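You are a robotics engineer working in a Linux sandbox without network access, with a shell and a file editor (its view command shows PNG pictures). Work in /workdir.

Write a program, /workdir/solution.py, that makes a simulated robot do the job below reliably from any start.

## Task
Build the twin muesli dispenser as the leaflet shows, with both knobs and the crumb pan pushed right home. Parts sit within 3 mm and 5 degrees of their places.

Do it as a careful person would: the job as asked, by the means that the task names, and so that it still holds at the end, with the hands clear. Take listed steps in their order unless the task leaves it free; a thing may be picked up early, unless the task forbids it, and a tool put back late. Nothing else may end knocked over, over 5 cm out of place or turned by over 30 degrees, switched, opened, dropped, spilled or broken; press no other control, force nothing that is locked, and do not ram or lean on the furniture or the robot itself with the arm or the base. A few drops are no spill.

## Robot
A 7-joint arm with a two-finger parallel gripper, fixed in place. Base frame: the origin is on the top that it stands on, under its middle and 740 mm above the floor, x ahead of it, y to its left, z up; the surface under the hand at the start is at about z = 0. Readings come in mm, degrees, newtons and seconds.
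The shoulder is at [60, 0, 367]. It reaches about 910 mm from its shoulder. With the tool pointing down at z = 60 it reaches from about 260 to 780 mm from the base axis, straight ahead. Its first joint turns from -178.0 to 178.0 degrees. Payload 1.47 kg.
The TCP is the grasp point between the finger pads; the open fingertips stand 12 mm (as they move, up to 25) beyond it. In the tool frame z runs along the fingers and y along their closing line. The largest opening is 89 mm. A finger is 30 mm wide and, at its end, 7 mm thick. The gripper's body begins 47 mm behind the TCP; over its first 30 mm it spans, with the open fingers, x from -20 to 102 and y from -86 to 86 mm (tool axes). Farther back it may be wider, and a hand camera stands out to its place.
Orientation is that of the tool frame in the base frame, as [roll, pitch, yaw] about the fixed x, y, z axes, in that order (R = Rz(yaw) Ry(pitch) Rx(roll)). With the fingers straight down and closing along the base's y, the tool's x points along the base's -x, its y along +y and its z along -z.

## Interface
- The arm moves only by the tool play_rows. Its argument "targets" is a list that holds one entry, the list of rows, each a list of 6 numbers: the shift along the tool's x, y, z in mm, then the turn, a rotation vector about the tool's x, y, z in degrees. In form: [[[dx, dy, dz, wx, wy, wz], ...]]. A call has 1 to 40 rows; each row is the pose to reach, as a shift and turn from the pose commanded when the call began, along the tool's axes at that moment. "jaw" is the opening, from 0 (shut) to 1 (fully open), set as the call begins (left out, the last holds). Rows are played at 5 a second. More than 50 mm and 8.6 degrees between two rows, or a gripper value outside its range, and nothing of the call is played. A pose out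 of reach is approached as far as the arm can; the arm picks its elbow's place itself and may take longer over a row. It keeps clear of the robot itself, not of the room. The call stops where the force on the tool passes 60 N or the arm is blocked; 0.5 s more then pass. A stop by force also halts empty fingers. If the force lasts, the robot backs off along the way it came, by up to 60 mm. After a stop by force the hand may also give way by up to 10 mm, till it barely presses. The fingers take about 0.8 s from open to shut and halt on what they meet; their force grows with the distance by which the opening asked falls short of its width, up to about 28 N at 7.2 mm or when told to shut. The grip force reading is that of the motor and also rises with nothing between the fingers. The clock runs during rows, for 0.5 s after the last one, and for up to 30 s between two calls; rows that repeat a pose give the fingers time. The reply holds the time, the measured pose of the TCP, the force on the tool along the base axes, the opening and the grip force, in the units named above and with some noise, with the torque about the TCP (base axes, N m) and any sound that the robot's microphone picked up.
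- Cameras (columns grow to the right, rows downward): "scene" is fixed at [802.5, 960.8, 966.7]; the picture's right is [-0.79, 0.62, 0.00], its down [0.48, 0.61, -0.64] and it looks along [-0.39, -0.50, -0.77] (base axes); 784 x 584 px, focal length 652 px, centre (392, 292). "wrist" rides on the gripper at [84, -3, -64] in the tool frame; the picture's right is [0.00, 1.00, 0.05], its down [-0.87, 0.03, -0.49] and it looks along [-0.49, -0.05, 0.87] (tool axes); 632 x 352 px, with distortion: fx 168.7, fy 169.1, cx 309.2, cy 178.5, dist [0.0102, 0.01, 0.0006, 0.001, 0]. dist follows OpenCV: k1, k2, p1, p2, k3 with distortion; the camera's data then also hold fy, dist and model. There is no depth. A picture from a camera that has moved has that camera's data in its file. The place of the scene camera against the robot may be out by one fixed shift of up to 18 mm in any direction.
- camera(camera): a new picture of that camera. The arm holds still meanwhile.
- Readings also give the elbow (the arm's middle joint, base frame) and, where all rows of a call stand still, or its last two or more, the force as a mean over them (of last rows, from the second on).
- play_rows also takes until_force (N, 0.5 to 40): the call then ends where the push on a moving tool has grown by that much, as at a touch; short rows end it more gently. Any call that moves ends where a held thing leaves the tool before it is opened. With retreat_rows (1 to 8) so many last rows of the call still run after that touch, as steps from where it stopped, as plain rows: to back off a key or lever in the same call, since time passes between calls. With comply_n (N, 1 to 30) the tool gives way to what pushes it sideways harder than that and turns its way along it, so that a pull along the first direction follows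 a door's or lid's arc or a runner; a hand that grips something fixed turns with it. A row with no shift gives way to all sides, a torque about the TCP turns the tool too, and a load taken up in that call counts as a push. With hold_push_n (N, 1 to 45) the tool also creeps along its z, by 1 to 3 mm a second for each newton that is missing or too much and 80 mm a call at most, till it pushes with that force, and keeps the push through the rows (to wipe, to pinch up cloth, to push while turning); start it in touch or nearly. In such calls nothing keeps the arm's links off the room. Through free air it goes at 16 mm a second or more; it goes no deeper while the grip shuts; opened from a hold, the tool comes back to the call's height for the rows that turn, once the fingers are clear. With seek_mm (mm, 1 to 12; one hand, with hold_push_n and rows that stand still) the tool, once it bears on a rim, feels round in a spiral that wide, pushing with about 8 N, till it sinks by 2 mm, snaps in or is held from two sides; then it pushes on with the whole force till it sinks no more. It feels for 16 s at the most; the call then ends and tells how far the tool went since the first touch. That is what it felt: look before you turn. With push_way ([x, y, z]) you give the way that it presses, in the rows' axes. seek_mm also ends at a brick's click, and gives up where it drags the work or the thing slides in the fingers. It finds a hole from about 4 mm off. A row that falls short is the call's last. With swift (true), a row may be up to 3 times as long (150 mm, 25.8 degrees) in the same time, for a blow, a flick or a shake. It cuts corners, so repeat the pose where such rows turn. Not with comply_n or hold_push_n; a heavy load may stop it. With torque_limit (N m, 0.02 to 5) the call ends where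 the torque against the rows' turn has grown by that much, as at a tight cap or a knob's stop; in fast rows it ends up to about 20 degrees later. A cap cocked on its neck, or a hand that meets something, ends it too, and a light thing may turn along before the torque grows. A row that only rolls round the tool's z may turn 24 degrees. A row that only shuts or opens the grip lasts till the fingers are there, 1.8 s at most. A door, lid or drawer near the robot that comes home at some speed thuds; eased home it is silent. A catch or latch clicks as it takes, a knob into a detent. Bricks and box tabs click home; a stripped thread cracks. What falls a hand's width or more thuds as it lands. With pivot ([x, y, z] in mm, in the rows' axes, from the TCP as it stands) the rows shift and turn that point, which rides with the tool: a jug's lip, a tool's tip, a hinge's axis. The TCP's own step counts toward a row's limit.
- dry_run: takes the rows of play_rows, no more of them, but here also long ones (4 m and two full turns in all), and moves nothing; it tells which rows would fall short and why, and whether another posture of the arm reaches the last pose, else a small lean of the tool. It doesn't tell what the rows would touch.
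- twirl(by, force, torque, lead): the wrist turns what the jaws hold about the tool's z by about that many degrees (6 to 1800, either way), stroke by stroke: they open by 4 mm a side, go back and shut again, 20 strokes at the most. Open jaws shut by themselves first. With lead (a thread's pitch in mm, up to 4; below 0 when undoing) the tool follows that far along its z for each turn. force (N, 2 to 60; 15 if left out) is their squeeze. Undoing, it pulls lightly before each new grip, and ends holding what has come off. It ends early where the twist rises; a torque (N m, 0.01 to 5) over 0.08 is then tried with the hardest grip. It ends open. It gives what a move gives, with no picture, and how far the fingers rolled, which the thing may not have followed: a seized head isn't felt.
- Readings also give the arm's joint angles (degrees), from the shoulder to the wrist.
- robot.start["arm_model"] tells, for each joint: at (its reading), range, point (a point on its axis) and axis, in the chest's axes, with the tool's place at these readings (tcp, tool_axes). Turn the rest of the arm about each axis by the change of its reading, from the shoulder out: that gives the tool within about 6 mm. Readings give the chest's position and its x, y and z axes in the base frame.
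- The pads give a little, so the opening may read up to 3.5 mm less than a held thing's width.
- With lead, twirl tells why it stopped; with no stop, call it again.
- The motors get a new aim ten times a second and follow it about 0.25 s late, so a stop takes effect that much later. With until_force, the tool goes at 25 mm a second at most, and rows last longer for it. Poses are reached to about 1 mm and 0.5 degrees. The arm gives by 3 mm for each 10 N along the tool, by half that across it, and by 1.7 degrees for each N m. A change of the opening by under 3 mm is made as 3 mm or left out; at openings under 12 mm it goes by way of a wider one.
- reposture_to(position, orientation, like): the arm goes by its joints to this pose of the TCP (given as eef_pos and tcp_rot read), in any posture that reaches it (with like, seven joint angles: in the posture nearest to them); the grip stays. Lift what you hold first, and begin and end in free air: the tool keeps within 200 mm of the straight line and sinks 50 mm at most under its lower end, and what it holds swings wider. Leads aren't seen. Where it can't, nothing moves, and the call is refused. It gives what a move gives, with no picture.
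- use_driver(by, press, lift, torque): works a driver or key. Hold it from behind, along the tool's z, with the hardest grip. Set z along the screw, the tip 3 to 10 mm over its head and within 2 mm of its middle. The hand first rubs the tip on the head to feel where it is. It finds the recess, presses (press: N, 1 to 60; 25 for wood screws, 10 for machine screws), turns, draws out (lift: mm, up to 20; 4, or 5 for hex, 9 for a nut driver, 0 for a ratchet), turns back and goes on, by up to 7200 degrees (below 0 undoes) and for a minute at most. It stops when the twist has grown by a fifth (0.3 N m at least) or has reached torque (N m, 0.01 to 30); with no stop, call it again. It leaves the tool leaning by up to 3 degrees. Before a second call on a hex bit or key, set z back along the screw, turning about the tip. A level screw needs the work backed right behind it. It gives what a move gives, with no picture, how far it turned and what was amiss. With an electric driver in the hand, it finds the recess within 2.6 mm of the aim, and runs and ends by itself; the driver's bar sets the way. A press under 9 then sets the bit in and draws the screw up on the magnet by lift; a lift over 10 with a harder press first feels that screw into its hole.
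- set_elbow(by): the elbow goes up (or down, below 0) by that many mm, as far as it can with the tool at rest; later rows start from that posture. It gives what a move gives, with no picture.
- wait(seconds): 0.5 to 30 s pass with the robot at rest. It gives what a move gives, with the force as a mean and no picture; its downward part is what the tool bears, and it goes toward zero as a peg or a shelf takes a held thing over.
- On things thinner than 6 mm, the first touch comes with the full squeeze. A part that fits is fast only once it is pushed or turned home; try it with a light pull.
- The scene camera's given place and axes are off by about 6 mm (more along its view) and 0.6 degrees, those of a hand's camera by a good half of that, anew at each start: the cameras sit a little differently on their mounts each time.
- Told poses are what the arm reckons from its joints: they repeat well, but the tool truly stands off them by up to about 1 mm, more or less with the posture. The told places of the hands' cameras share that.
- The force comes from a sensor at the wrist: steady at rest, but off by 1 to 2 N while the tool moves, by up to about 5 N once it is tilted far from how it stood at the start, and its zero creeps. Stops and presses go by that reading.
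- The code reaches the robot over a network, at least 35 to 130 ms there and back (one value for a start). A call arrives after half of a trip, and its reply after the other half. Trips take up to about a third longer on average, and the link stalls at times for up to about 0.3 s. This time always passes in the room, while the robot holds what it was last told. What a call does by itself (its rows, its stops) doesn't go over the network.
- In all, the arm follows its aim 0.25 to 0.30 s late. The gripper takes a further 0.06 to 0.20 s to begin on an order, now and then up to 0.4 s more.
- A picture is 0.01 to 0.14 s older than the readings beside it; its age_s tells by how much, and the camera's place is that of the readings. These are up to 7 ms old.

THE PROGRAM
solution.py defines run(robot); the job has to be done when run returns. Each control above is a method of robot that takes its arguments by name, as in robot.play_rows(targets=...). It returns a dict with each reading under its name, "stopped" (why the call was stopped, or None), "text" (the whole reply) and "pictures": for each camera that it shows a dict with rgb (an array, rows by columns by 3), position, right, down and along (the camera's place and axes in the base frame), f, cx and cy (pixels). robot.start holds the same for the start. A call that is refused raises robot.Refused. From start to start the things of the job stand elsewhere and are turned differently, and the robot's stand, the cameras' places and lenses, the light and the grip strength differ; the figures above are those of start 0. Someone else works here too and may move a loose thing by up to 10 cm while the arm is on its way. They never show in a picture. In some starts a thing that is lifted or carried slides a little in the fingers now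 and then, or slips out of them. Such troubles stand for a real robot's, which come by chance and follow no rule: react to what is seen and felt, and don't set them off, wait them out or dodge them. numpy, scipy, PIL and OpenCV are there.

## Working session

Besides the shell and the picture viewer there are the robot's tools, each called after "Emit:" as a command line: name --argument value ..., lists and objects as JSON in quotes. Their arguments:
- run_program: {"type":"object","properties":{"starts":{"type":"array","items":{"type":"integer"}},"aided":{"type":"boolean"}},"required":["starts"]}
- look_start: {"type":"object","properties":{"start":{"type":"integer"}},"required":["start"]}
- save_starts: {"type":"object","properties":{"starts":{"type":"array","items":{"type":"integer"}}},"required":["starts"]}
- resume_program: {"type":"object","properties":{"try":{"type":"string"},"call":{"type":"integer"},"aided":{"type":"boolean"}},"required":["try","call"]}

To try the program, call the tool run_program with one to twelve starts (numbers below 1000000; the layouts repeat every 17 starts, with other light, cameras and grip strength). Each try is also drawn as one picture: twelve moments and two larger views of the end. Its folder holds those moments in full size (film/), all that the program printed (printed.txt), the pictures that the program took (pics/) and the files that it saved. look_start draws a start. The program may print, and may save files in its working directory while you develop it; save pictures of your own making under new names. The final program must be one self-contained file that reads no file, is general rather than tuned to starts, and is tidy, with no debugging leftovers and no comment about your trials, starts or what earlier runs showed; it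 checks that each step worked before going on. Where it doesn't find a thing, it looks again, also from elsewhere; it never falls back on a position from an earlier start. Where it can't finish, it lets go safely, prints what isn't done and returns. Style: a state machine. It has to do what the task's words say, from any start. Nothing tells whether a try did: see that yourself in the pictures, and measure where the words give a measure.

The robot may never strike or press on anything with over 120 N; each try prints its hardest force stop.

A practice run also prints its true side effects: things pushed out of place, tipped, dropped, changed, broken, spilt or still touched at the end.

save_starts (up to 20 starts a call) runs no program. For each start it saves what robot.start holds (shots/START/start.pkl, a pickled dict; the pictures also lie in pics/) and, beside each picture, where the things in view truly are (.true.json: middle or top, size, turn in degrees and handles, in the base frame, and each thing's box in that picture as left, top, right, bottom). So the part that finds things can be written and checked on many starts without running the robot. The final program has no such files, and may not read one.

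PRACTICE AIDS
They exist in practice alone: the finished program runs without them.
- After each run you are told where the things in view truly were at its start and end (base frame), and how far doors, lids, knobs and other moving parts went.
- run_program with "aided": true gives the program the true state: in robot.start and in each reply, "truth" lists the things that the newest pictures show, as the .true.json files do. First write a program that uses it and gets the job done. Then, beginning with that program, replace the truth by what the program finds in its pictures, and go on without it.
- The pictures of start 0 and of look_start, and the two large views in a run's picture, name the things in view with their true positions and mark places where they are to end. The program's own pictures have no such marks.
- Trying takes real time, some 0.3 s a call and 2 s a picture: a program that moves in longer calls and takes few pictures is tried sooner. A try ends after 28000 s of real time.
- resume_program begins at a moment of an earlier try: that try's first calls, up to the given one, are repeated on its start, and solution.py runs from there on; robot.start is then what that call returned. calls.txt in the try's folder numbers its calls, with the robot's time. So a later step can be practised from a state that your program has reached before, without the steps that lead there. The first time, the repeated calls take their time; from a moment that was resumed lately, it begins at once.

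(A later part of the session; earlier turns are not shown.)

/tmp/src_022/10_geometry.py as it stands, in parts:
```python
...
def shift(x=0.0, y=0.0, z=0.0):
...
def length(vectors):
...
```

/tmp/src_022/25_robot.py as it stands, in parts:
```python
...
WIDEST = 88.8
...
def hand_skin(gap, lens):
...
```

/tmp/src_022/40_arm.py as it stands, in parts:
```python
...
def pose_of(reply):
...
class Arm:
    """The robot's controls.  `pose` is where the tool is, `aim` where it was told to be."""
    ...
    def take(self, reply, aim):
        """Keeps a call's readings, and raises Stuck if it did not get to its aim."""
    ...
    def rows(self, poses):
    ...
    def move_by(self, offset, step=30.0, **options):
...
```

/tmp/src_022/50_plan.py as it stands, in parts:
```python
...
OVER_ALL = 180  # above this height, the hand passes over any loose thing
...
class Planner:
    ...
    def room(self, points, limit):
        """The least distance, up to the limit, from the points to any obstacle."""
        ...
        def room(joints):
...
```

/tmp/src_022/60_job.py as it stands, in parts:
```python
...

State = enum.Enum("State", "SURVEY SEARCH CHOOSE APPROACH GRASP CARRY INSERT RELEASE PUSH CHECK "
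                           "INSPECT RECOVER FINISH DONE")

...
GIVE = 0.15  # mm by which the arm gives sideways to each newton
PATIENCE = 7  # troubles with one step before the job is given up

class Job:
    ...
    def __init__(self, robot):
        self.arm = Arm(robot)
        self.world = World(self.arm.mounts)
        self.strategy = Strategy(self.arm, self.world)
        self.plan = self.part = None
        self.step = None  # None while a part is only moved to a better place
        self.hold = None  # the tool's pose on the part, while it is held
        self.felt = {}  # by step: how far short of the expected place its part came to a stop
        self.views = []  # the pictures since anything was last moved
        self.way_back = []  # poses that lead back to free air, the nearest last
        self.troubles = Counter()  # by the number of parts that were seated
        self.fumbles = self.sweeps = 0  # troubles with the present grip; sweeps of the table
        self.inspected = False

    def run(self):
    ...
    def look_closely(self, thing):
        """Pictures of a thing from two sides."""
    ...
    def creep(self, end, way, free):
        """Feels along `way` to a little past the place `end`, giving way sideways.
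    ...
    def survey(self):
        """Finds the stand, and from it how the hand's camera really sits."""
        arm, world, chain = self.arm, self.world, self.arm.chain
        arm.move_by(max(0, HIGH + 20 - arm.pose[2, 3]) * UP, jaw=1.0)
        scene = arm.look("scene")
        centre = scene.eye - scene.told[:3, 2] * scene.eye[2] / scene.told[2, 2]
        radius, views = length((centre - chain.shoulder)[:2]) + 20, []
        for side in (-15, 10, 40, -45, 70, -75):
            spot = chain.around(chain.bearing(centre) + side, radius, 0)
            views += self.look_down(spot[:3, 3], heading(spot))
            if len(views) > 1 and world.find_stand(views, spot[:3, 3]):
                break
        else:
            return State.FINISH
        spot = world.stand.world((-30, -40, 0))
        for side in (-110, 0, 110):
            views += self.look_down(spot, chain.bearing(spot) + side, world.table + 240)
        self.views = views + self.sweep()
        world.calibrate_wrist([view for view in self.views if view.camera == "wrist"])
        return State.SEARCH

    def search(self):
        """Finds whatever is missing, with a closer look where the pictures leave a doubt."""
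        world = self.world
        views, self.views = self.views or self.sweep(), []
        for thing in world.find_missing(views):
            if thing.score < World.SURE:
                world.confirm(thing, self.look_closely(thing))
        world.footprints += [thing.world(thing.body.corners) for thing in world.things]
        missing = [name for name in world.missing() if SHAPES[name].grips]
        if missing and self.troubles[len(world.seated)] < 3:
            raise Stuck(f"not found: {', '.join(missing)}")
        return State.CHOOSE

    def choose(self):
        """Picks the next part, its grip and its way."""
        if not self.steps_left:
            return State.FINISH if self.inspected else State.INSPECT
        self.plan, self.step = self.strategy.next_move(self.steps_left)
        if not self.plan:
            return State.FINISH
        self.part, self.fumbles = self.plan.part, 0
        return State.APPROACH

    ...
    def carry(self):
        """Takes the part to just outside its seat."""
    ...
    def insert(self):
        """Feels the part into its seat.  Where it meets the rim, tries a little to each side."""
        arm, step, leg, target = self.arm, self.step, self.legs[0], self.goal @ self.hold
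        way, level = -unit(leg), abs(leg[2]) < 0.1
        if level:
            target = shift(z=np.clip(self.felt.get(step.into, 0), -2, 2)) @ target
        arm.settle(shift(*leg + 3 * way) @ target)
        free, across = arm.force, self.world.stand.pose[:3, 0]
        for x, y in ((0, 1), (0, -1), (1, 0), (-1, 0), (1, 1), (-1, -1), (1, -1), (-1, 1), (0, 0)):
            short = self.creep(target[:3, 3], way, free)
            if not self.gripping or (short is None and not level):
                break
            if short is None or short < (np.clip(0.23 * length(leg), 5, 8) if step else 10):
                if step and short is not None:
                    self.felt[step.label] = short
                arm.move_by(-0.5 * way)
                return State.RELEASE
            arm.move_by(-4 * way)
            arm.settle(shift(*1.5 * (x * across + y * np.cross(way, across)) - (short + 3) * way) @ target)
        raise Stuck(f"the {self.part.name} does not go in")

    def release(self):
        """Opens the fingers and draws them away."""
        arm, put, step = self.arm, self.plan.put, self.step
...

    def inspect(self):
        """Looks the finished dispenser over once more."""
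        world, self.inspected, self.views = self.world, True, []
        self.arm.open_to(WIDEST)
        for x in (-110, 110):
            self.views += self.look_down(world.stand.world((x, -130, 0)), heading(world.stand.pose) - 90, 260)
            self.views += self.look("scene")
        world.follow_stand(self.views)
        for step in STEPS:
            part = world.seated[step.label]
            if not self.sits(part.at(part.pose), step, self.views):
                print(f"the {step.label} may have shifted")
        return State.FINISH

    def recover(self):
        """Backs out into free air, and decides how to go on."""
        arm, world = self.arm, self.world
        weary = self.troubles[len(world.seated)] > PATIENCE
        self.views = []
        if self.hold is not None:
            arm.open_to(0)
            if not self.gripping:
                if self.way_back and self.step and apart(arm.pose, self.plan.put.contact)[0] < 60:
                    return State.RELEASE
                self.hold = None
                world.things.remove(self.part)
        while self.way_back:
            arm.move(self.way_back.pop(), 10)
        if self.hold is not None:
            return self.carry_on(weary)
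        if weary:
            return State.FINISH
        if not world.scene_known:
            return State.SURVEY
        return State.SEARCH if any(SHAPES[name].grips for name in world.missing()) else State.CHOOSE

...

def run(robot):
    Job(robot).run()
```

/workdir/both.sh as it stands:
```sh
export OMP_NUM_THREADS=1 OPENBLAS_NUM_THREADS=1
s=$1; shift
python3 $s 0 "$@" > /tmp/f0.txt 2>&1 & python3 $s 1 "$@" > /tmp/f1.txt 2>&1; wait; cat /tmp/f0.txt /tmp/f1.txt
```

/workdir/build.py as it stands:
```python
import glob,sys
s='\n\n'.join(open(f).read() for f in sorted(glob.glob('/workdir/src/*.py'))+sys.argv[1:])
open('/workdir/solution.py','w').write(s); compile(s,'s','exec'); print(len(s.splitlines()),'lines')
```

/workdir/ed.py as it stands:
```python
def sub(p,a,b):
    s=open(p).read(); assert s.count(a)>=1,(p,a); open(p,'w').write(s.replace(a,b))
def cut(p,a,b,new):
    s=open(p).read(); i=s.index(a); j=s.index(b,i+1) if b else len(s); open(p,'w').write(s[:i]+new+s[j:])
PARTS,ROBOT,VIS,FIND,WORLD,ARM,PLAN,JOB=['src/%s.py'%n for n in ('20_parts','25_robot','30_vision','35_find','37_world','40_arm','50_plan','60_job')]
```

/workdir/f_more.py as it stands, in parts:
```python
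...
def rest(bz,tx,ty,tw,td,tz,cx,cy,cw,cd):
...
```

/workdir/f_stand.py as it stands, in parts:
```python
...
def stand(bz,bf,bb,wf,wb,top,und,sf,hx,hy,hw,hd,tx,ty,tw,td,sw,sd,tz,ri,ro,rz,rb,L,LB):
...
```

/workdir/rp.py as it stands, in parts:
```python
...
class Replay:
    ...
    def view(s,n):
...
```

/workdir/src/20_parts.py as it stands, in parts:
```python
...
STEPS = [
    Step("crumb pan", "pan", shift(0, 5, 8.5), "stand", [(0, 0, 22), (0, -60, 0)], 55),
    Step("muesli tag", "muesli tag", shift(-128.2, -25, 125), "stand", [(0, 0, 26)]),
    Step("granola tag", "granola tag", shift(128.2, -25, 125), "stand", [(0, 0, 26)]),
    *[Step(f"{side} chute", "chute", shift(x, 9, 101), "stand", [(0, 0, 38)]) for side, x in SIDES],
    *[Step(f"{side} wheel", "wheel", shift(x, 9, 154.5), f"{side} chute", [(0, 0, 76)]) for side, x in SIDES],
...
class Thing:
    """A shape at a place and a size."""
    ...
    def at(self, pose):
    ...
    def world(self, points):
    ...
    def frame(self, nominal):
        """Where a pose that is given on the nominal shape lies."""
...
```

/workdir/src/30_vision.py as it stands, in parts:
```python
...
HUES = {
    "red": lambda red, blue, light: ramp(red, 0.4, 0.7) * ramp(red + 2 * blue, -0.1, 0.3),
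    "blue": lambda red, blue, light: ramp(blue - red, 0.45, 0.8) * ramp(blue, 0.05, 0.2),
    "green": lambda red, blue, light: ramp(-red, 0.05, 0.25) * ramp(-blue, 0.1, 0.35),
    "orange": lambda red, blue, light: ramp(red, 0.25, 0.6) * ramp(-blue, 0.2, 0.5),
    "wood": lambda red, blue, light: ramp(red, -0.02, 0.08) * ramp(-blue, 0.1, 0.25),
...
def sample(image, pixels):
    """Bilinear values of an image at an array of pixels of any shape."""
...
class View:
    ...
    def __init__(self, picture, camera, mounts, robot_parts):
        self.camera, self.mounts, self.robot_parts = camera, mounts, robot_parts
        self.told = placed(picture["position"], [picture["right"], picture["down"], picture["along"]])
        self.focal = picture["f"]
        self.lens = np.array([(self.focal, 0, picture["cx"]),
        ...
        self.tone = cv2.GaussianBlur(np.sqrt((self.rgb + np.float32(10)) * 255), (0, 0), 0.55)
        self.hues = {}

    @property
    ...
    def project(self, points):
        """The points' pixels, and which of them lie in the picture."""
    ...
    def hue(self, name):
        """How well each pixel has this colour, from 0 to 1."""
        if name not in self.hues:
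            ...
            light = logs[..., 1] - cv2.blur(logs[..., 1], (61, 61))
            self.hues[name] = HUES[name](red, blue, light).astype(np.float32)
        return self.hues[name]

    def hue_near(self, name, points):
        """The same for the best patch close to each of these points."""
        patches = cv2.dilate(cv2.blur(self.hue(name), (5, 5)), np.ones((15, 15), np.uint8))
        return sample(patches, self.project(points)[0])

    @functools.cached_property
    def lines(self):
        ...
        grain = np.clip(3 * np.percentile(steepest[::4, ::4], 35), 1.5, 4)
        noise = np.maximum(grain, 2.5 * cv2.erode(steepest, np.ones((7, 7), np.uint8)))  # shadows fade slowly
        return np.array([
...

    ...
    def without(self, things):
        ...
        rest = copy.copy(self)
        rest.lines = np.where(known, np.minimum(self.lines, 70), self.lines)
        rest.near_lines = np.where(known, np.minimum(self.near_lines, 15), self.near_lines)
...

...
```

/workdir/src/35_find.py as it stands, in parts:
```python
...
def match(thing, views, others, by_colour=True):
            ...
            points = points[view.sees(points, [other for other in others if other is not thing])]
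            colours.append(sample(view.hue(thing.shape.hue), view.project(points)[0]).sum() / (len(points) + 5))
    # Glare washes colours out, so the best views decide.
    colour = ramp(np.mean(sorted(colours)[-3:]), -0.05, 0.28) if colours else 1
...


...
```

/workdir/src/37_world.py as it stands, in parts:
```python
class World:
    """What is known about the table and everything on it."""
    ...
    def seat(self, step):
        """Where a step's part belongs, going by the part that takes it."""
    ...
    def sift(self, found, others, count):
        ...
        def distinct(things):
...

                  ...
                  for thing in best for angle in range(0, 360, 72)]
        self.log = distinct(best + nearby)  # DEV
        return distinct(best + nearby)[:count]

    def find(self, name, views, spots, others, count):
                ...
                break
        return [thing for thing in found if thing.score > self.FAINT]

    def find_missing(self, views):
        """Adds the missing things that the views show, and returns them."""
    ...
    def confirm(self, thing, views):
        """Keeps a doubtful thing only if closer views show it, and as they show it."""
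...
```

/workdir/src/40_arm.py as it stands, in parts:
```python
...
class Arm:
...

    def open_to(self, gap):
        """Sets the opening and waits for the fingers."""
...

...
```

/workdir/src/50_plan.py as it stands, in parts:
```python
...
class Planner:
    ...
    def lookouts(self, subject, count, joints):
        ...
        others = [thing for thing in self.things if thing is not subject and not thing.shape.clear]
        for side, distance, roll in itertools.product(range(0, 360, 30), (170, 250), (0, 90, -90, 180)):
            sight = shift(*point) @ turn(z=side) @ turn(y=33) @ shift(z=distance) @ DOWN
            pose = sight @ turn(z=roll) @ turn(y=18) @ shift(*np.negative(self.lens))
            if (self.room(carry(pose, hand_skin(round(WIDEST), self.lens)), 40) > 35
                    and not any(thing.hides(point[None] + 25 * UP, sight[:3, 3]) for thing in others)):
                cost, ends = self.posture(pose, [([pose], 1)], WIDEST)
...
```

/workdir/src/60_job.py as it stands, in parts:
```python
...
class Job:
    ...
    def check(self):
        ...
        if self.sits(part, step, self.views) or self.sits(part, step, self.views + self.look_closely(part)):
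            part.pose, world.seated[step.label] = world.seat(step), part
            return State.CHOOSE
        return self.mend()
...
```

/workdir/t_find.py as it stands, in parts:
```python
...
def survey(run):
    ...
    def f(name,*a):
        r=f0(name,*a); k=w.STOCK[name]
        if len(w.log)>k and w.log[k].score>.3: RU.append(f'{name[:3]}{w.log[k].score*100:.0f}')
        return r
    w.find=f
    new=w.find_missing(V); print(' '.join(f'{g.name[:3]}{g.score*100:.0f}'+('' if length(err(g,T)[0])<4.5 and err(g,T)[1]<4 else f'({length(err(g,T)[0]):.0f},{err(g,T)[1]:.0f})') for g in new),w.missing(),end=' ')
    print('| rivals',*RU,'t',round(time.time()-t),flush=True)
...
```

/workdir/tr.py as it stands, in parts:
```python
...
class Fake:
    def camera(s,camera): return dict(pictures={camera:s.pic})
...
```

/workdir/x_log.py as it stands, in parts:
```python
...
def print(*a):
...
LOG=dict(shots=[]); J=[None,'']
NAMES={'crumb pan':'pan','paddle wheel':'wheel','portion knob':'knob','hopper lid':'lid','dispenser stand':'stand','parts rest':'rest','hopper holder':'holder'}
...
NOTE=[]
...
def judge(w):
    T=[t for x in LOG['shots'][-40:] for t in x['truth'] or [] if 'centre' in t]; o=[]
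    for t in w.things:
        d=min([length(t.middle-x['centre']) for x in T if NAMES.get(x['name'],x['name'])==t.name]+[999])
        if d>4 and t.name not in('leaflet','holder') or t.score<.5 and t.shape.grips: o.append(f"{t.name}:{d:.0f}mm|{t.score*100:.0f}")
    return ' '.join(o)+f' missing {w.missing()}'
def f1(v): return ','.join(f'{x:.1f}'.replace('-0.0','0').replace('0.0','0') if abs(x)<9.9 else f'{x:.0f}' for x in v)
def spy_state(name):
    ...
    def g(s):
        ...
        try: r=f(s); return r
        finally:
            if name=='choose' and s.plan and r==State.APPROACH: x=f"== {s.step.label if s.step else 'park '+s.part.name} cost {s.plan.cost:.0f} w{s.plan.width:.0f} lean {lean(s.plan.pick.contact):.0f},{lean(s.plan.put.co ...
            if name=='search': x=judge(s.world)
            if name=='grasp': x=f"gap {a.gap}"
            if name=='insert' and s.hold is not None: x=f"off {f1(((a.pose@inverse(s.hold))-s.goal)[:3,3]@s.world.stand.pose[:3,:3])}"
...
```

```bash
cd /workdir; head -c 900 runs/023_start39/printed.txt; echo; grep -n . runs/023_start39/calls.txt | awk '{t=$2; if (t-p>2.5 && NR>553) print $0, t-p; p=t}' | tail -30 | awk '{printf "%s:%s ", $1, $NF}'; echo; cat /tmp/find.txt
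```

```text
(1.2, 0) spiral [ 1.2 -0.4  0.  -0.1  0.4  3.1] [ 1.8 -0.5 -0.3 -0.3 -0.1  0.1] end [ 1.3 -0.6 -4.   0.3 -0.3 -0.3]
(1.2, 0) seek [ 1.3 -0.4  0.  -0.7  0.2  4.2] [  1.1   0.6 -11.1  -0.3  -0.1   0. ] stopped in row 3: it sank and bears again, or is held from two sides; the commanded pose is now the measured one {'the tool went since the first touch': [-0.6, 0.8, -11.1]} 761.4
0.23, -0.41, 0.51]
wrist_torque: [0.09, 0.04, -0.01]
finger_gap: 2.9
grip_force: 25.9
joint angles: [-12.6, -35.2, -1.3, 149.0, -0.9, 66.1, -47.4]
elbow: [-63.0, 26.1, 636.7]
joints allow a turn about the tool's z of: [290.0, -200.0]
the tool went since the first touch: [-0.6, 0.8, -11.1]
chest position: [0.2, 0.0, 367.0]
chest axes: [[1.0, 0.0, 0.0], [0.0, 1.0, 0.0], [0.0, 0.0, 1.0]]
stopped in row 3: it sank and bears again, or is held from two sides; the commanded pose is now the measured one
(0, -1.3) spiral [ 0
563:563:5 578:578:3.3 590:590:5 607:607:7.7 616:616:5 620:620:5 621:621:5 634:634:7.3 646:646:5 662:662:3.2 671:671:5 672:672:5 673:673:5 683:683:12.2 689:689:5 690:690:5 691:691:5 699:699:9.4 
both.sh: line 3:  5379 Killed                     python3 $s 1 "$@" > /tmp/f1.txt 2>&1
34: chu68 chu65 whe59 whe51 lid85 lid76 lea74 pan63 res54 res53 hol76 hol69 hop50 hop46 kno54 kno54 mue50 gra50 [] | rivals chu33 lid39 pan31 res31 t 82
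36: chu65 chu61 whe56 whe54 lid83 lid80 lea76 pan65 res57 res56 hol63 hol53 hop50 hop40 kno57 kno51 mue61 gra41(3,5) [] | rivals lid44 pan33 res42 t 88
35: chu69 chu66 whe54 whe53 lid82 lid79 lea83 pan65 res56 res53 hol74 hol65 hop51 hop40 kno68 kno54 mue52 gra46 [] | rivals lid38 pan31 res34 t 87
37: chu66 chu59 whe59 whe53 lid85 lid77 lea78 pan65 res59 res58 hol75 hol67 hop44 hop44 kno48 kno43 mue47 gra48 [] | rivals lid44 pan34 res42 t 101
39: chu59 chu52 whe56 whe50 lid83 lid78 lea77 pan65 res60 res57 hol71 hol65 hop49 hop41 kno57 kno52 mue45 gra38 [] | rivals lid43 pan37 res33 gra32 t 141
46: chu60 chu58 whe48 whe46 lid83 lid81 lea78(1730,999) pan63 res54 res50 hol78(717,180) hol53 hop48 hop35(9,1) kno48 kno46 mue50 gra42(7,3) [] | rivals lid41 pan32 res42 t 94
48: chu61 chu58 whe50 whe47 lid83 lid71 lea76 pan63 res58 res58 hol67 hol49 hop48 hop42 kno62 kno52 mue40 gra50 [] | rivals lid35 pan31 res37 t 85
both.sh: line 4:  5378 Killed                     python3 $s 0 "$@" > /tmp/f0.txt 2>&1
```

```bash
cd /workdir; free -m; cat /sys/fs/cgroup/memory.max 2>/dev/null; ps aux --sort=-rss | head -5 | cut -c1-160; export OMP_NUM_THREADS=1 OPENBLAS_NUM_THREADS=1; python3 - <<'E'
import resource,sys
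sys.argv=['x']
from t_find import *
survey('022_start38'); print(resource.getrusage(resource.RUSAGE_SELF).ru_maxrss/1000)
E
```

```text
               total        used        free      shared  buff/cache   available
Mem:            3984         320        3690          13         192        3663
Swap:              0           0           0
USER       PID %CPU %MEM    VSZ   RSS TTY      STAT START   TIME COMMAND
root         1  0.2  0.3  65456 13688 ?        S<Ll 09:12   0:38 /process_api --firecracker-init --addr 0.0.0.0:2024 --max-ws-buffer-size 32768 --block-local-co
agent     5452  0.0  0.1   7112  4240 ?        R    12:54   0:00 ps aux --sort=-rss
agent      449  0.0  0.0   6248  3724 ?        Ss   09:12   0:00 bash /dev/fd/3
38: chu64 chu53 whe52 whe47 lid83 lid80 lea74 pan67 res56 res47 hol66 hol65 hop52 hop35 kno47 kno46 mue31 gra37 [] | rivals lid46 res37 t 83
1177.116
```

```bash
cd /workdir; export OMP_NUM_THREADS=1 OPENBLAS_NUM_THREADS=1; cat > t.py <<'E'
from ed import *
sub(VIS,'''        self.hues = {}
''','''        self.hues, self.source = {}, None
''')
sub(VIS,'''        """How well each pixel has this colour, from 0 to 1."""''','''        """How well each pixel has this colour, from 0 to 255."""''')
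sub(VIS,'''HUES[name](red, blue, light).astype(np.float32)''','''(255 * HUES[name](red, blue, light)).astype(np.uint8)''')
sub(VIS,'''        """The same for the best patch close to each of these points."""''','''        """How well the best patch close to each point has this colour, from 0 to 1."""''')
sub(VIS,'''        return sample(patches, self.project(points)[0])
''','''        return sample(patches, self.project(points)[0]) / 255
''')
sub(VIS,'''        rest.lines = np.where''','''        rest.source = self
        rest.lines = np.where''')
sub(FIND,'''            colours.append(sample(view.hue(thing.shape.hue), view.project(points)[0]).sum() / (len(points) + 5))
''','''            hues = sample(view.hue(thing.shape.hue), view.project(points)[0]) / 255
            colours.append(hues.sum() / (len(points) + 5))
''')
sub(WORLD,'''        return [thing for thing in found if thing.score > self.FAINT]
''','''        for thing in found:
            thing.views = [view.source for view in thing.views]
        return [thing for thing in found if thing.score > self.FAINT]
''')
sub(WORLD,"self.log = distinct(best + nearby)  # DEV","self.log = [thing.score for thing in distinct(best + nearby)]  # DEV")
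sub(JOB,'''            part.pose, world.seated[step.label] = world.seat(step), part
''','''            part.pose, part.views, world.seated[step.label] = world.seat(step), [], part
''')
sub(VIS,"2.5 * cv2.erode(steepest, np.ones((7, 7), np.uint8))","float(os.environ['KK']) * cv2.erode(steepest, np.ones((9, 9), np.uint8))")
sub('t_find.py',"w.log[k].score>.3: RU.append(f'{name[:3]}{w.log[k].score*100:.0f}')","w.log[k]>.24 and name[:3] in 'hop kno mue gra': RU.append(f'{name[:3]}{w.log[k]*100:.0f}')")
sub('t_find.py',"for g in new)","for g in new if g.name[:3] in 'whe hop kno mue gra' or g.score<.5 or length(err(g,T)[0])>9)")
E
python3 t.py; (KK=0 sh both.sh t_find.py > /tmp/findA.txt 2>&1;  KK=2 sh both.sh t_find.py > /tmp/findB.txt 2>&1 ); sort /tmp/findA.txt; echo; sort /tmp/findB.txt
```

```text
Still running in the background as job /tmp/bash_jobs.1000/cbd6cd151b10 (pid 5469).
```

```bash
sleep 120; sort /tmp/findA.txt; echo; sort /tmp/findB.txt
```

```text
34: whe66 whe61 hop51 hop47 kno60 kno59 mue54 gra56 [] | rivals hop29 t 73
35: whe62 whe61 hop52 hop43 kno73 kno61 mue61 gra49 [] | rivals t 81
36: whe63 whe62 hop52 hop42 kno62 kno57 mue67 gra49(5,2) [] | rivals hop30 kno32 mue31 t 84
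37: whe66 whe59 hop46 hop46 kno54 kno49 mue53 gra52 [] | rivals hop28 t 89
38: whe59 whe58 hop52 hop37 kno53 kno52 mue38 gra44 [] | rivals hop27 kno30 t 88
38: whe59 whe58 res49 hop53 hop36 kno53 kno52 mue33 gra43 [] | rivals hop27 kno40 t 86
39: whe63 whe54 hop49 hop43 kno59 kno59 mue56 gra45 [] | rivals hop25 kno26 mue27 gra26 t 90
39: whe63 whe55 hop51 hop42 kno64 kno59 mue54 gra41 [] | rivals hop25 kno27 gra35 t 89
42: whe60 whe53 hop48 hop46 kno48 kno46 mue35 gra35 [] | rivals hop27 t 93
46: whe53 whe53 lea80(1730,999) hol82(717,180) hop50 hop38(9,1) kno54 kno51 mue52 gra42(8,2) [] | rivals t 84
47: whe61 whe57 lea77(1730,999) hol75(752,180) hop54(1,48) hop45 kno62 kno56 mue61 gra52 [] | rivals hop33 kno34 mue26 t 82
48: whe62 whe60 hop50 hop43 kno69 kno60 mue43 gra55 [] | rivals t 82
49: whe64 whe60 hop49 hop41 kno58 kno53 mue55 gra64 [] | rivals kno34 t 80
50: whe65 whe61 hop49 hop44 kno62 kno61 mue45 gra46 [] | rivals gra30 t 86

34: whe64 whe57 hop51 hop47 kno57 kno57 mue53 gra54 [] | rivals hop29 t 84
35: whe59 whe58 hop52 hop42 kno71 kno58 mue57 gra48 [] | rivals t 91
36: whe60 whe59 hop52 hop42 kno60 kno55 mue65 gra47(5,2) [] | rivals hop30 kno25 t 93
37: whe64 whe58 hop45 hop45 kno52 kno46 mue51 gra51 [] | rivals hop28 t 100
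38: whe56 whe53 hop52 hop37 kno50 kno50 mue37 gra41 [] | rivals hop27 t 92
38: whe57 whe53 res48 hop53 hop36 kno50 kno50 mue32 gra40 [] | rivals hop27 t 91
39: whe60 whe52 hop49 hop43 kno61 kno56 mue52 gra43 [] | rivals hop25 mue26 gra32 t 88
39: whe60 whe54 hop51 hop42 kno61 kno56 mue49 gra40 [] | rivals hop25 gra33 t 91
42: whe56 whe51 res49 hop47 hop45 kno47 kno45 mue33 gra33 [] | rivals hop24 t 94
46: whe52 whe49 lea79(1730,999) hol81(717,180) hop49 hop37(9,1) kno52 kno50 mue52 gra42 [] | rivals t 94
47: whe58 whe53 lea76(1730,999) hol74(752,180) hop54(1,48) hop45 kno59 kno54 mue58 gra50 [] | rivals hop33 kno25 mue25 t 84
48: whe56 whe56 hop50 hop43 kno66 kno57 mue42 gra53 [] | rivals t 84
49: whe62 whe57 hop49 hop40 kno56 kno50 mue52 gra60 [] | rivals hop24 t 78
50: whe62 whe56 hop49 hop44 kno60 kno59 mue42 gra43 [] | rivals gra27 t 85
```

```bash
cd /workdir; export OMP_NUM_THREADS=1 OPENBLAS_NUM_THREADS=1; cat > t.py <<'E'
from ed import *
sub(VIS,"float(os.environ['KK']) *","2 *")
sub(PLAN,'''(170, 250), (0, 90, -90, 180)):''','''(170, 250, 320), (0, 90, -90, 180)):''')
sub(PLAN,'''            if (self.room(carry(pose, hand_skin(round(WIDEST), self.lens)), 40) > 35
''','''            hand = carry(pose, hand_skin(round(WIDEST), self.lens))
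            if (hand[:, 2].min() > self.table + OVER_ALL and self.room(hand, 40) > 35
''')
sub(ARM,'''    def open_to(self, gap):''','''    def seek(self, way):
        """Presses lightly along `way` and feels round until the held part sinks in."""
        reply = self.robot.play_rows(targets=self.rows([self.aim] * 3), hold_push_n=5, seek_mm=4,
                                     push_way=(way @ self.aim[:3, :3]).tolist())
        self.take({**reply, "stopped": None}, pose_of(reply))

    def open_to(self, gap):''')
sub(JOB,'''"SURVEY SEARCH CHOOSE APPROACH GRASP CARRY INSERT RELEASE PUSH CHECK "
                           "INSPECT RECOVER FINISH DONE")''','''"SURVEY SEARCH CHOOSE APPROACH GRASP CARRY INSERT RELEASE PUSH CHECK RECOVER FINISH DONE")''')
sub(JOB,'''        self.inspected = False
''','')
sub(JOB,"return State.FINISH if self.inspected else State.INSPECT","return State.FINISH")
cut(JOB,"    def inspect(self):","    def recover(self):","")
sub(JOB,'''        for thing in world.find_missing(views):
            if thing.score < World.SURE:
                world.confirm(thing, self.look_closely(thing))
        world.footprints += [thing.world(thing.body.corners) for thing in world.things]
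''','''        found = world.find_missing(views)
        world.footprints += [thing.world(thing.body.corners) for thing in found if thing.score > World.SURE]
        for thing in found:
            if thing.score < World.SURE:
                closer = self.look_closely(thing)
                world.confirm(thing, closer)
                views += closer[:-1]
        world.find_missing(views)
''')
cut(JOB,"        free, across = arm.force","            arm.move_by(-4 * way)",'''        free, across = arm.force, self.world.stand.pose[:3, 0]
        slack = np.clip(0.23 * length(leg), 5, 8) if step else 10
        socket = step and not level and not step.short
        for attempt, (x, y) in enumerate(PECKS):
            short = self.creep(target[:3, 3], way, free)
            if socket and attempt % 4 == 0 and short is not None and short > 0.65 * slack and self.gripping:
                arm.seek(way)
                short = self.creep(target[:3, 3], way, free)
            if not self.gripping or (short is None and not level):
                break
            if short is None or short < slack:
                if step and short is not None:
                    self.felt[step.label] = short
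                arm.move_by(-0.5 * way)
                return State.RELEASE
''')
sub(JOB,'''PATIENCE = 7''','''PECKS = (0, 1), (0, -1), (1, 0), (-1, 0), (1, 1), (-1, -1), (1, -1), (-1, 1), (0, 0)  # where a seat is tried
PATIENCE = 7''')
sub('x_log.py','''    finally:
        LOG['start']=robot.start''','''    finally:
        try: final(J[0])
        except Exception as e: print('judge failed',repr(e))
        LOG['start']=robot.start''')
sub('x_log.py','''def run(robot):''','''def final(j):
    import resource
    T=j.arm.robot.r.camera(camera='scene').get('truth') or []; w=j.world; o=[]
    T=T+[t for x in LOG['shots'][-6:] for t in x['truth'] or []]
    st=[t for t in T if 'stand' in t['name']]
    if st:
        S=shift(*st[0]['centre']-w.stand.middle)@w.stand.pose
        for s in STEPS:
            m=Thing(s.part,w.stand.at(S).frame(s.seat),w.stand.size).middle
            c=[t for t in T if NAMES.get(t['name'],t['name'])==s.part]
            if not c: o.append(s.label+' unseen'); continue
            t=min(c,key=lambda t:length(m-t['centre'])); d=(t['centre']-m)@S[:3,:3]; a=(t['yaw']-st[0]['yaw']+90)%180-90; tl=(t['tilt']+45)%90-45
            if length(d)>2.2 or abs(a)>2 or abs(tl)>2: o.append(f"{s.label}[{f1(d)};{a:.0f},{tl:.0f}]")
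    print('END',*o,'mem',resource.getrusage(resource.RUSAGE_SELF).ru_maxrss//1000)
_seek=Arm.seek
def seek(s,way):
    p=s.pose; _seek(s,way); NOTE.append(f"SEEK({f1((s.pose-p)[:3,3])})")
Arm.seek=seek
def run(robot):''')
sub('x_log.py',"if name=='search': x=judge(s.world)","if name=='search' or name=='approach' and not r: x=judge(s.world)")
sub('x_log.py',"LOG['shots'][-40:]","LOG['shots'][-40 if J[1]=='search' else -2:]")
sub('x_log.py',"or t.score<.5 and t.shape.grips:","or t.score<.5 and t.shape.grips and J[1]=='search':")
E
python3 t.py; cat ed.py | head -20; python3 build.py x_log.py; sed -n '/def insert/,/def release/p' src/60_job.py; (for i in $(seq 100); do free -m | awk 'NR==2{printf "%s ",$3}'; sleep 20; done > /tmp/mem.txt 2>&1 &)
```

```text
def sub(p,a,b):
    s=open(p).read(); assert s.count(a)>=1,(p,a); open(p,'w').write(s.replace(a,b))
def cut(p,a,b,new):
    s=open(p).read(); i=s.index(a); j=s.index(b,i+1) if b else len(s); open(p,'w').write(s[:i]+new+s[j:])
PARTS,ROBOT,VIS,FIND,WORLD,ARM,PLAN,JOB=['src/%s.py'%n for n in ('20_parts','25_robot','30_vision','35_find','37_world','40_arm','50_plan','60_job')]
2146 lines
    def insert(self):
        """Feels the part into its seat.  Where it meets the rim, tries a little to each side."""
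        arm, step, leg, target = self.arm, self.step, self.legs[0], self.goal @ self.hold
        way, level = -unit(leg), abs(leg[2]) < 0.1
        if level:
            target = shift(z=np.clip(self.felt.get(step.into, 0), -2, 2)) @ target
        arm.settle(shift(*leg + 3 * way) @ target)
        free, across = arm.force, self.world.stand.pose[:3, 0]
        slack = np.clip(0.23 * length(leg), 5, 8) if step else 10
        socket = step and not level and not step.short
        for attempt, (x, y) in enumerate(PECKS):
            short = self.creep(target[:3, 3], way, free)
            if socket and attempt % 4 == 0 and short is not None and short > 0.65 * slack and self.gripping:
                arm.seek(way)
                short = self.creep(target[:3, 3], way, free)
            if not self.gripping or (short is None and not level):
                break
            if short is None or short < slack:
                if step and short is not None:
                    self.felt[step.label] = short
                arm.move_by(-0.5 * way)
                return State.RELEASE
            arm.move_by(-4 * way)
            arm.settle(shift(*1.5 * (x * across + y * np.cross(way, across)) - (short + 3) * way) @ target)
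        raise Stuck(f"the {self.part.name} does not go in")

    def release(self):
```

Emit:
run_program --starts '[38,42,47,50,46,37]' --aided true

```text
start 38: the program ran to its end; ended at 1117 s after 805 calls; force stops 0; side effects: none; picture: runs/024_start38/film.png
truly, at the start (base frame, mm): crumb pan middle [451.0, 376.0, 10.0], turned 75.0 degrees; muesli tag middle [319.0, -105.0, 20.0], turned -154.0 degrees; chute middle [119.0, 417.0, 38.0], turned 114.0 degrees; paddle wheel middle [217.0, 175.0, 12.0], turned 90.0 degrees; portion knob middle [479.0, 587.0, 14.0], turned -116.0 degrees; hopper middle [395.0, 13.0, 34.0], turned -98.0 degrees; hopper lid middle [461.0, 126.0, 9.0], turned 67.0 degrees; granola tag middle [446.0, 541.0, 20.0], turned -121.0 degrees; chute middle [279.0, 588.0, 38.0], turned 144.0 degrees; paddle wheel middle [365.0, 577.0, 12.0], turned 77.0 degrees; portion knob middle [390.0, -111.0, 14.0], turned -144.0 degrees; hopper middle [184.0, 693.0, 64.0], turned 178.0 degrees; hopper lid middle [490.0, 696.0, 9.0], turned 12.0 degrees; dispenser stand middle [274.0, 382.0, 58.0], turned 84.0 degrees; parts rest middle [461.0, 555.0, 4.0], turned -116.0 degrees
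truly, at the end (base frame, mm): crumb pan middle [268.0, 382.0, 20.0], turned 84.0 degrees; muesli tag middle [283.0, 260.0, 133.0], turned -96.0 degrees; chute middle [256.0, 319.0, 133.0], turned 84.0 degrees; paddle wheel middle [255.0, 320.0, 140.0], turned -96.0 degrees; portion knob middle [284.0, 445.0, 140.0], turned 84.0 degrees; hopper middle [256.0, 319.0, 235.0], turned 84.0 degrees; hopper lid middle [256.0, 319.0, 315.0], turned 83.0 degrees; granola tag middle [308.0, 501.0, 133.0], turned -96.0 degrees; chute middle [270.0, 447.0, 133.0], turned -96.0 degrees; paddle wheel middle [269.0, 447.0, 140.0], turned 84.0 degrees; portion knob middle [271.0, 318.0, 140.0], turned 84.0 degrees; hopper middle [269.0, 447.0, 235.0], turned 84.0 degrees; hopper lid middle [270.0, 447.0, 315.0], turned 84.0 degrees; dispenser stand middle [273.0, 382.0, 58.0], turned 84.0 degrees
APPROACH: the hopper is not where it was
The dispenser is built.
END left wheel[0.7,2.8,0.7;0,0] right wheel[0,2.4,0.7;0,0] right hopper[0,2.4,0.3;0,0] left lid[-0.2,1.7,1.9;-1,0] right lid[0.1,1.4,1.9;0,0] mem 871

start 42: the program ran to its end; ended at 1284 s after 760 calls; force stops 0; side effects: none; picture: runs/024_start42/film.png
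truly, at the start (base frame, mm): crumb pan middle [598.0, -23.0, 10.0], turned 40.0 degrees; muesli tag middle [277.0, -396.0, 20.0], turned 11.0 degrees; chute middle [295.0, 153.0, 38.0], turned -62.0 degrees; paddle wheel middle [259.0, -75.0, 12.0], turned 25.0 degrees; portion knob middle [449.0, -245.0, 14.0], turned 79.0 degrees; hopper middle [144.0, -306.0, 65.0], turned -44.0 degrees; hopper lid middle [694.0, 140.0, 8.0], turned -129.0 degrees; granola tag middle [472.0, -189.0, 20.0], turned 78.0 degrees; chute middle [507.0, 397.0, 38.0], turned -161.0 degrees; paddle wheel middle [618.0, 289.0, 12.0], turned 35.0 degrees; portion knob middle [223.0, -397.0, 14.0], turned 12.0 degrees; hopper middle [634.0, 499.0, 34.0], turned -133.0 degrees; hopper lid middle [839.0, 296.0, 8.0], turned 81.0 degrees; parts rest middle [458.0, -208.0, 3.0], turned 79.0 degrees; dispenser stand middle [449.0, 90.0, 59.0], turned 53.0 degrees; hopper holder middle [218.0, -205.0, 3.0], turned 47.0 degrees
truly, at the end (base frame, mm): crumb pan middle [445.0, 93.0, 20.0], turned 53.0 degrees; muesli tag middle [393.0, -25.0, 137.0], turned 53.0 degrees; chute middle [401.0, 43.0, 138.0], turned -127.0 degrees; paddle wheel middle [401.0, 44.0, 144.0], turned -127.0 degrees; portion knob middle [494.0, 142.0, 144.0], turned 53.0 degrees; hopper middle [481.0, 150.0, 243.0], turned -127.0 degrees; hopper lid middle [694.0, 140.0, 8.0], turned -129.0 degrees; granola tag middle [544.0, 177.0, 137.0], turned 54.0 degrees; chute middle [481.0, 150.0, 138.0], turned -127.0 degrees; paddle wheel middle [481.0, 152.0, 144.0], turned 53.0 degrees; portion knob middle [413.0, 35.0, 144.0], turned 53.0 degrees; hopper middle [613.0, 490.0, 34.0], turned -129.0 degrees; hopper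 lid middle [583.0, -57.0, 8.0], turned -90.0 degrees; hopper holder middle [706.0, 352.0, 3.0], turned 50.0 degrees; leaflet middle [428.0, 528.0, 117.0], turned 50.0 degrees
GRASP: the fingers did not close on the hopper
GRASP: the fingers did not close on the hopper
GRASP: the fingers did not close on the hopper
GRASP: the fingers did not close on the hopper
GRASP: the fingers did not close on the hopper
GRASP: the fingers did not close on the hopper
GRASP: the fingers did not close on the hopper
GRASP: the fingers did not close on the hopper
Not fitted: left hopper, left lid, right lid
END left wheel[1.2,2.0,0.5;0,0] right wheel[2.0,2.7,0.5;0,0] left hopper[134,1.5,0.3;0,0] left lid[30,-204,-316;37,0] right lid[120,-175,-316;-2,0] mem 930

start 47: the program ran to its end; ended at 986 s after 776 calls; force stops 0; side effects: none; picture: runs/024_start47/film.png
truly, at the start (base frame, mm): 
truly, at the end (base frame, mm): crumb pan middle [379.0, 5.0, 22.0], turned 50.0 degrees; muesli tag middle [317.0, -116.0, 147.0], turned -130.0 degrees; chute middle [330.0, -46.0, 147.0], turned -130.0 degrees; paddle wheel middle [420.0, 64.0, 154.0], turned -130.0 degrees; portion knob middle [433.0, 53.0, 154.0], turned 50.0 degrees; hopper middle [422.0, 64.0, 259.0], turned -130.0 degrees; hopper lid middle [330.0, -46.0, 346.0], turned 50.0 degrees; granola tag middle [488.0, 87.0, 147.0], turned -130.0 degrees; chute middle [421.0, 63.0, 147.0], turned -130.0 degrees; paddle wheel middle [329.0, -45.0, 154.0], turned 50.0 degrees; portion knob middle [342.0, -56.0, 154.0], turned 50.0 degrees; hopper middle [331.0, -46.0, 259.0], turned 50.0 degrees; hopper lid middle [422.0, 63.0, 346.0], turned 50.0 degrees
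The dispenser is built.
END left wheel[-0.9,2.4,0.8;0,0] right wheel[0.1,3.1,0.8;0,0] right hopper[1.4,1.6,1.1;0,0] left lid[-1.0,1.0,2.1;0,0] right lid[0.6,0.9,2.1;0,0] mem 876

start 50: the program ran to its end; ended at 947 s after 741 calls; force stops 0; side effects: none; picture: runs/024_start50/film.png
truly, at the start (base frame, mm): crumb pan middle [558.0, 69.0, 18.0], turned 51.0 degrees; muesli tag middle [485.0, -71.0, 28.0], turned -113.0 degrees; chute middle [323.0, 294.0, 47.0], turned -59.0 degrees; paddle wheel middle [211.0, 26.0, 20.0], turned 53.0 degrees; portion knob middle [443.0, -136.0, 22.0], turned 68.0 degrees; hopper middle [265.0, -254.0, 74.0], turned 132.0 degrees; hopper lid middle [319.0, -153.0, 16.0], turned -40.0 degrees; granola tag middle [733.0, 247.0, 28.0], turned -138.0 degrees; chute middle [812.0, 303.0, 47.0], turned -107.0 degrees; paddle wheel middle [601.0, 351.0, 20.0], turned 40.0 degrees; portion knob middle [655.0, 237.0, 22.0], turned 43.0 degrees; hopper middle [668.0, 592.0, 74.0], turned 22.0 degrees; hopper lid middle [754.0, 404.0, 16.0], turned 32.0 degrees; dispenser stand middle [439.0, 190.0, 68.0], turned 52.0 degrees
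truly, at the end (base frame, mm): crumb pan middle [429.0, 200.0, 28.0], turned 52.0 degrees; muesli tag middle [372.0, 82.0, 148.0], turned -128.0 degrees; chute middle [383.0, 150.0, 148.0], turned -127.0 degrees; paddle wheel middle [464.0, 258.0, 155.0], turned -128.0 degrees; portion knob middle [477.0, 248.0, 155.0], turned 52.0 degrees; hopper middle [465.0, 257.0, 256.0], turned -128.0 degrees; hopper lid middle [465.0, 257.0, 340.0], turned 52.0 degrees; granola tag middle [532.0, 283.0, 147.0], turned -128.0 degrees; chute middle [466.0, 257.0, 148.0], turned 52.0 degrees; paddle wheel middle [382.0, 151.0, 155.0], turned 53.0 degrees; portion knob middle [394.0, 141.0, 155.0], turned 53.0 degrees; hopper middle [382.0, 149.0, 256.0], turned 53.0 degrees; hopper lid middle [382.0, 149.0, 340.0], turned 53.0 degrees
The dispenser is built.
END muesli tag[-0.4,2.9,1.2;0,4] granola tag[0.7,-0.8,0.2;0,6] left wheel[0.3,3.3,1.2;1,0] right wheel[-0.6,3.8,1.2;0,0] left knob[0.3,1.8,1.2;1,1] right knob[-0.6,2.3,1.2;0,1] left hopper[-1.3,2.0,1.4;1,0] right hopper[-0.8,2.4,1.4;0,0] left lid[-1.3,2.0,2.6;1,0] right lid[-0.8,2.4,2.6;0,0] mem 898

start 46: the program ran to its end; ended at 1014 s after 701 calls; force stops 0; side effects: none; picture: runs/024_start46/film.png
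truly, at the start (base frame, mm): 
truly, at the end (base frame, mm): crumb pan middle [258.0, 300.0, 24.0], turned 95.0 degrees; muesli tag middle [296.0, 180.0, 138.0], turned -85.0 degrees; chute middle [247.0, 365.0, 139.0], turned -85.0 degrees; paddle wheel middle [259.0, 235.0, 145.0], turned 96.0 degrees; portion knob middle [263.0, 366.0, 145.0], turned 95.0 degrees; hopper middle [259.0, 235.0, 241.0], turned -84.0 degrees; hopper lid middle [260.0, 234.0, 321.0], turned 96.0 degrees; granola tag middle [273.0, 424.0, 138.0], turned -85.0 degrees; chute middle [259.0, 235.0, 139.0], turned -84.0 degrees; paddle wheel middle [247.0, 364.0, 145.0], turned 95.0 degrees; portion knob middle [275.0, 237.0, 145.0], turned 96.0 degrees; hopper middle [248.0, 365.0, 241.0], turned 95.0 degrees; hopper lid middle [247.0, 364.0, 321.0], turned 95.0 degrees; dispenser stand middle [263.0, 301.0, 63.0], turned 95.0 degrees
The dispenser is built.
END granola tag[-0.2,3.1,-0.1;0,4] left lid[-1.8,0.3,1.3;1,0] right lid[-0.5,1.9,1.3;0,0] mem 869

start 37: the program ran to its end; ended at 514 s after 330 calls; force stops 0; side effects: none; picture: runs/024_start37/film.png
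truly, at the start (base frame, mm): crumb pan middle [421.0, 220.0, 8.0], turned -73.0 degrees; muesli tag middle [401.0, 502.0, 19.0], turned -81.0 degrees; chute middle [201.0, -33.0, 37.0], turned 56.0 degrees; paddle wheel middle [324.0, -42.0, 11.0], turned 99.0 degrees; portion knob middle [528.0, -169.0, 12.0], turned -156.0 degrees; hopper middle [321.0, -186.0, 74.0], turned 132.0 degrees; hopper lid middle [498.0, 23.0, 7.0], turned -52.0 degrees; granola tag middle [470.0, -191.0, 19.0], turned 38.0 degrees; chute middle [71.0, 462.0, 37.0], turned -64.0 degrees; paddle wheel middle [367.0, 370.0, 11.0], turned 98.0 degrees; portion knob middle [409.0, 447.0, 12.0], turned 109.0 degrees; hopper middle [87.0, 658.0, 65.0], turned -44.0 degrees; hopper lid middle [320.0, 661.0, 7.0], turned 156.0 degrees; dispenser stand middle [252.0, 207.0, 59.0], turned 102.0 degrees; parts rest middle [492.0, -182.0, 2.0], turned -158.0 degrees; hopper holder middle [321.0, -186.0, 2.0], turned 132.0 degrees
truly, at the end (base frame, mm): crumb pan middle [247.0, 206.0, 18.0], turned 102.0 degrees; muesli tag middle [300.0, 86.0, 138.0], turned -78.0 degrees; chute middle [201.0, -33.0, 37.0], turned 56.0 degrees; paddle wheel middle [324.0, -42.0, 11.0], turned 99.0 degrees; portion knob middle [470.0, 232.0, 6.0], turned 135.0 degrees; hopper middle [321.0, -186.0, 74.0], turned 132.0 degrees; hopper lid middle [498.0, 23.0, 7.0], turned -52.0 degrees; granola tag middle [489.0, -182.0, 6.0], turned 18.0 degrees; chute middle [71.0, 462.0, 37.0], turned -64.0 degrees; paddle wheel middle [367.0, 370.0, 11.0], turned 98.0 degrees; portion knob middle [409.0, 447.0, 12.0], turned 108.0 degrees; hopper middle [87.0, 658.0, 65.0], turned -44.0 degrees; hopper lid middle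 [320.0, 661.0, 7.0], turned 156.0 degrees; dispenser stand middle [252.0, 207.0, 59.0], turned 102.0 degrees; parts rest middle [399.0, 484.0, 2.0], turned 108.0 degrees
SURVEY: the arm fell short
GRASP: stopped in row 8: the held thing left the tool; the commanded pose is now the measured one
Not fitted: granola tag, left chute, right chute, left wheel, right wheel, left knob, right knob, left hopper, right hopper, left lid, right lid
END muesli tag unseen granola tag[-558,-127,-132;-84,-19] left chute[-156,90,-102;-46,0] right chute[219,115,-102;14,0] left wheel[-190,-28,-134;-3,0] right wheel[68,-155,-134;-4,0] left knob[48,-214,40;32,0] right knob[-88,-214,40;32,0] left hopper[-331,4.6,-172;30,0] right hopper[407,59,-181;34,0] left lid[-163,-212,-322;26,0] right lid[-299,-212,-322;26,0] mem 868
```

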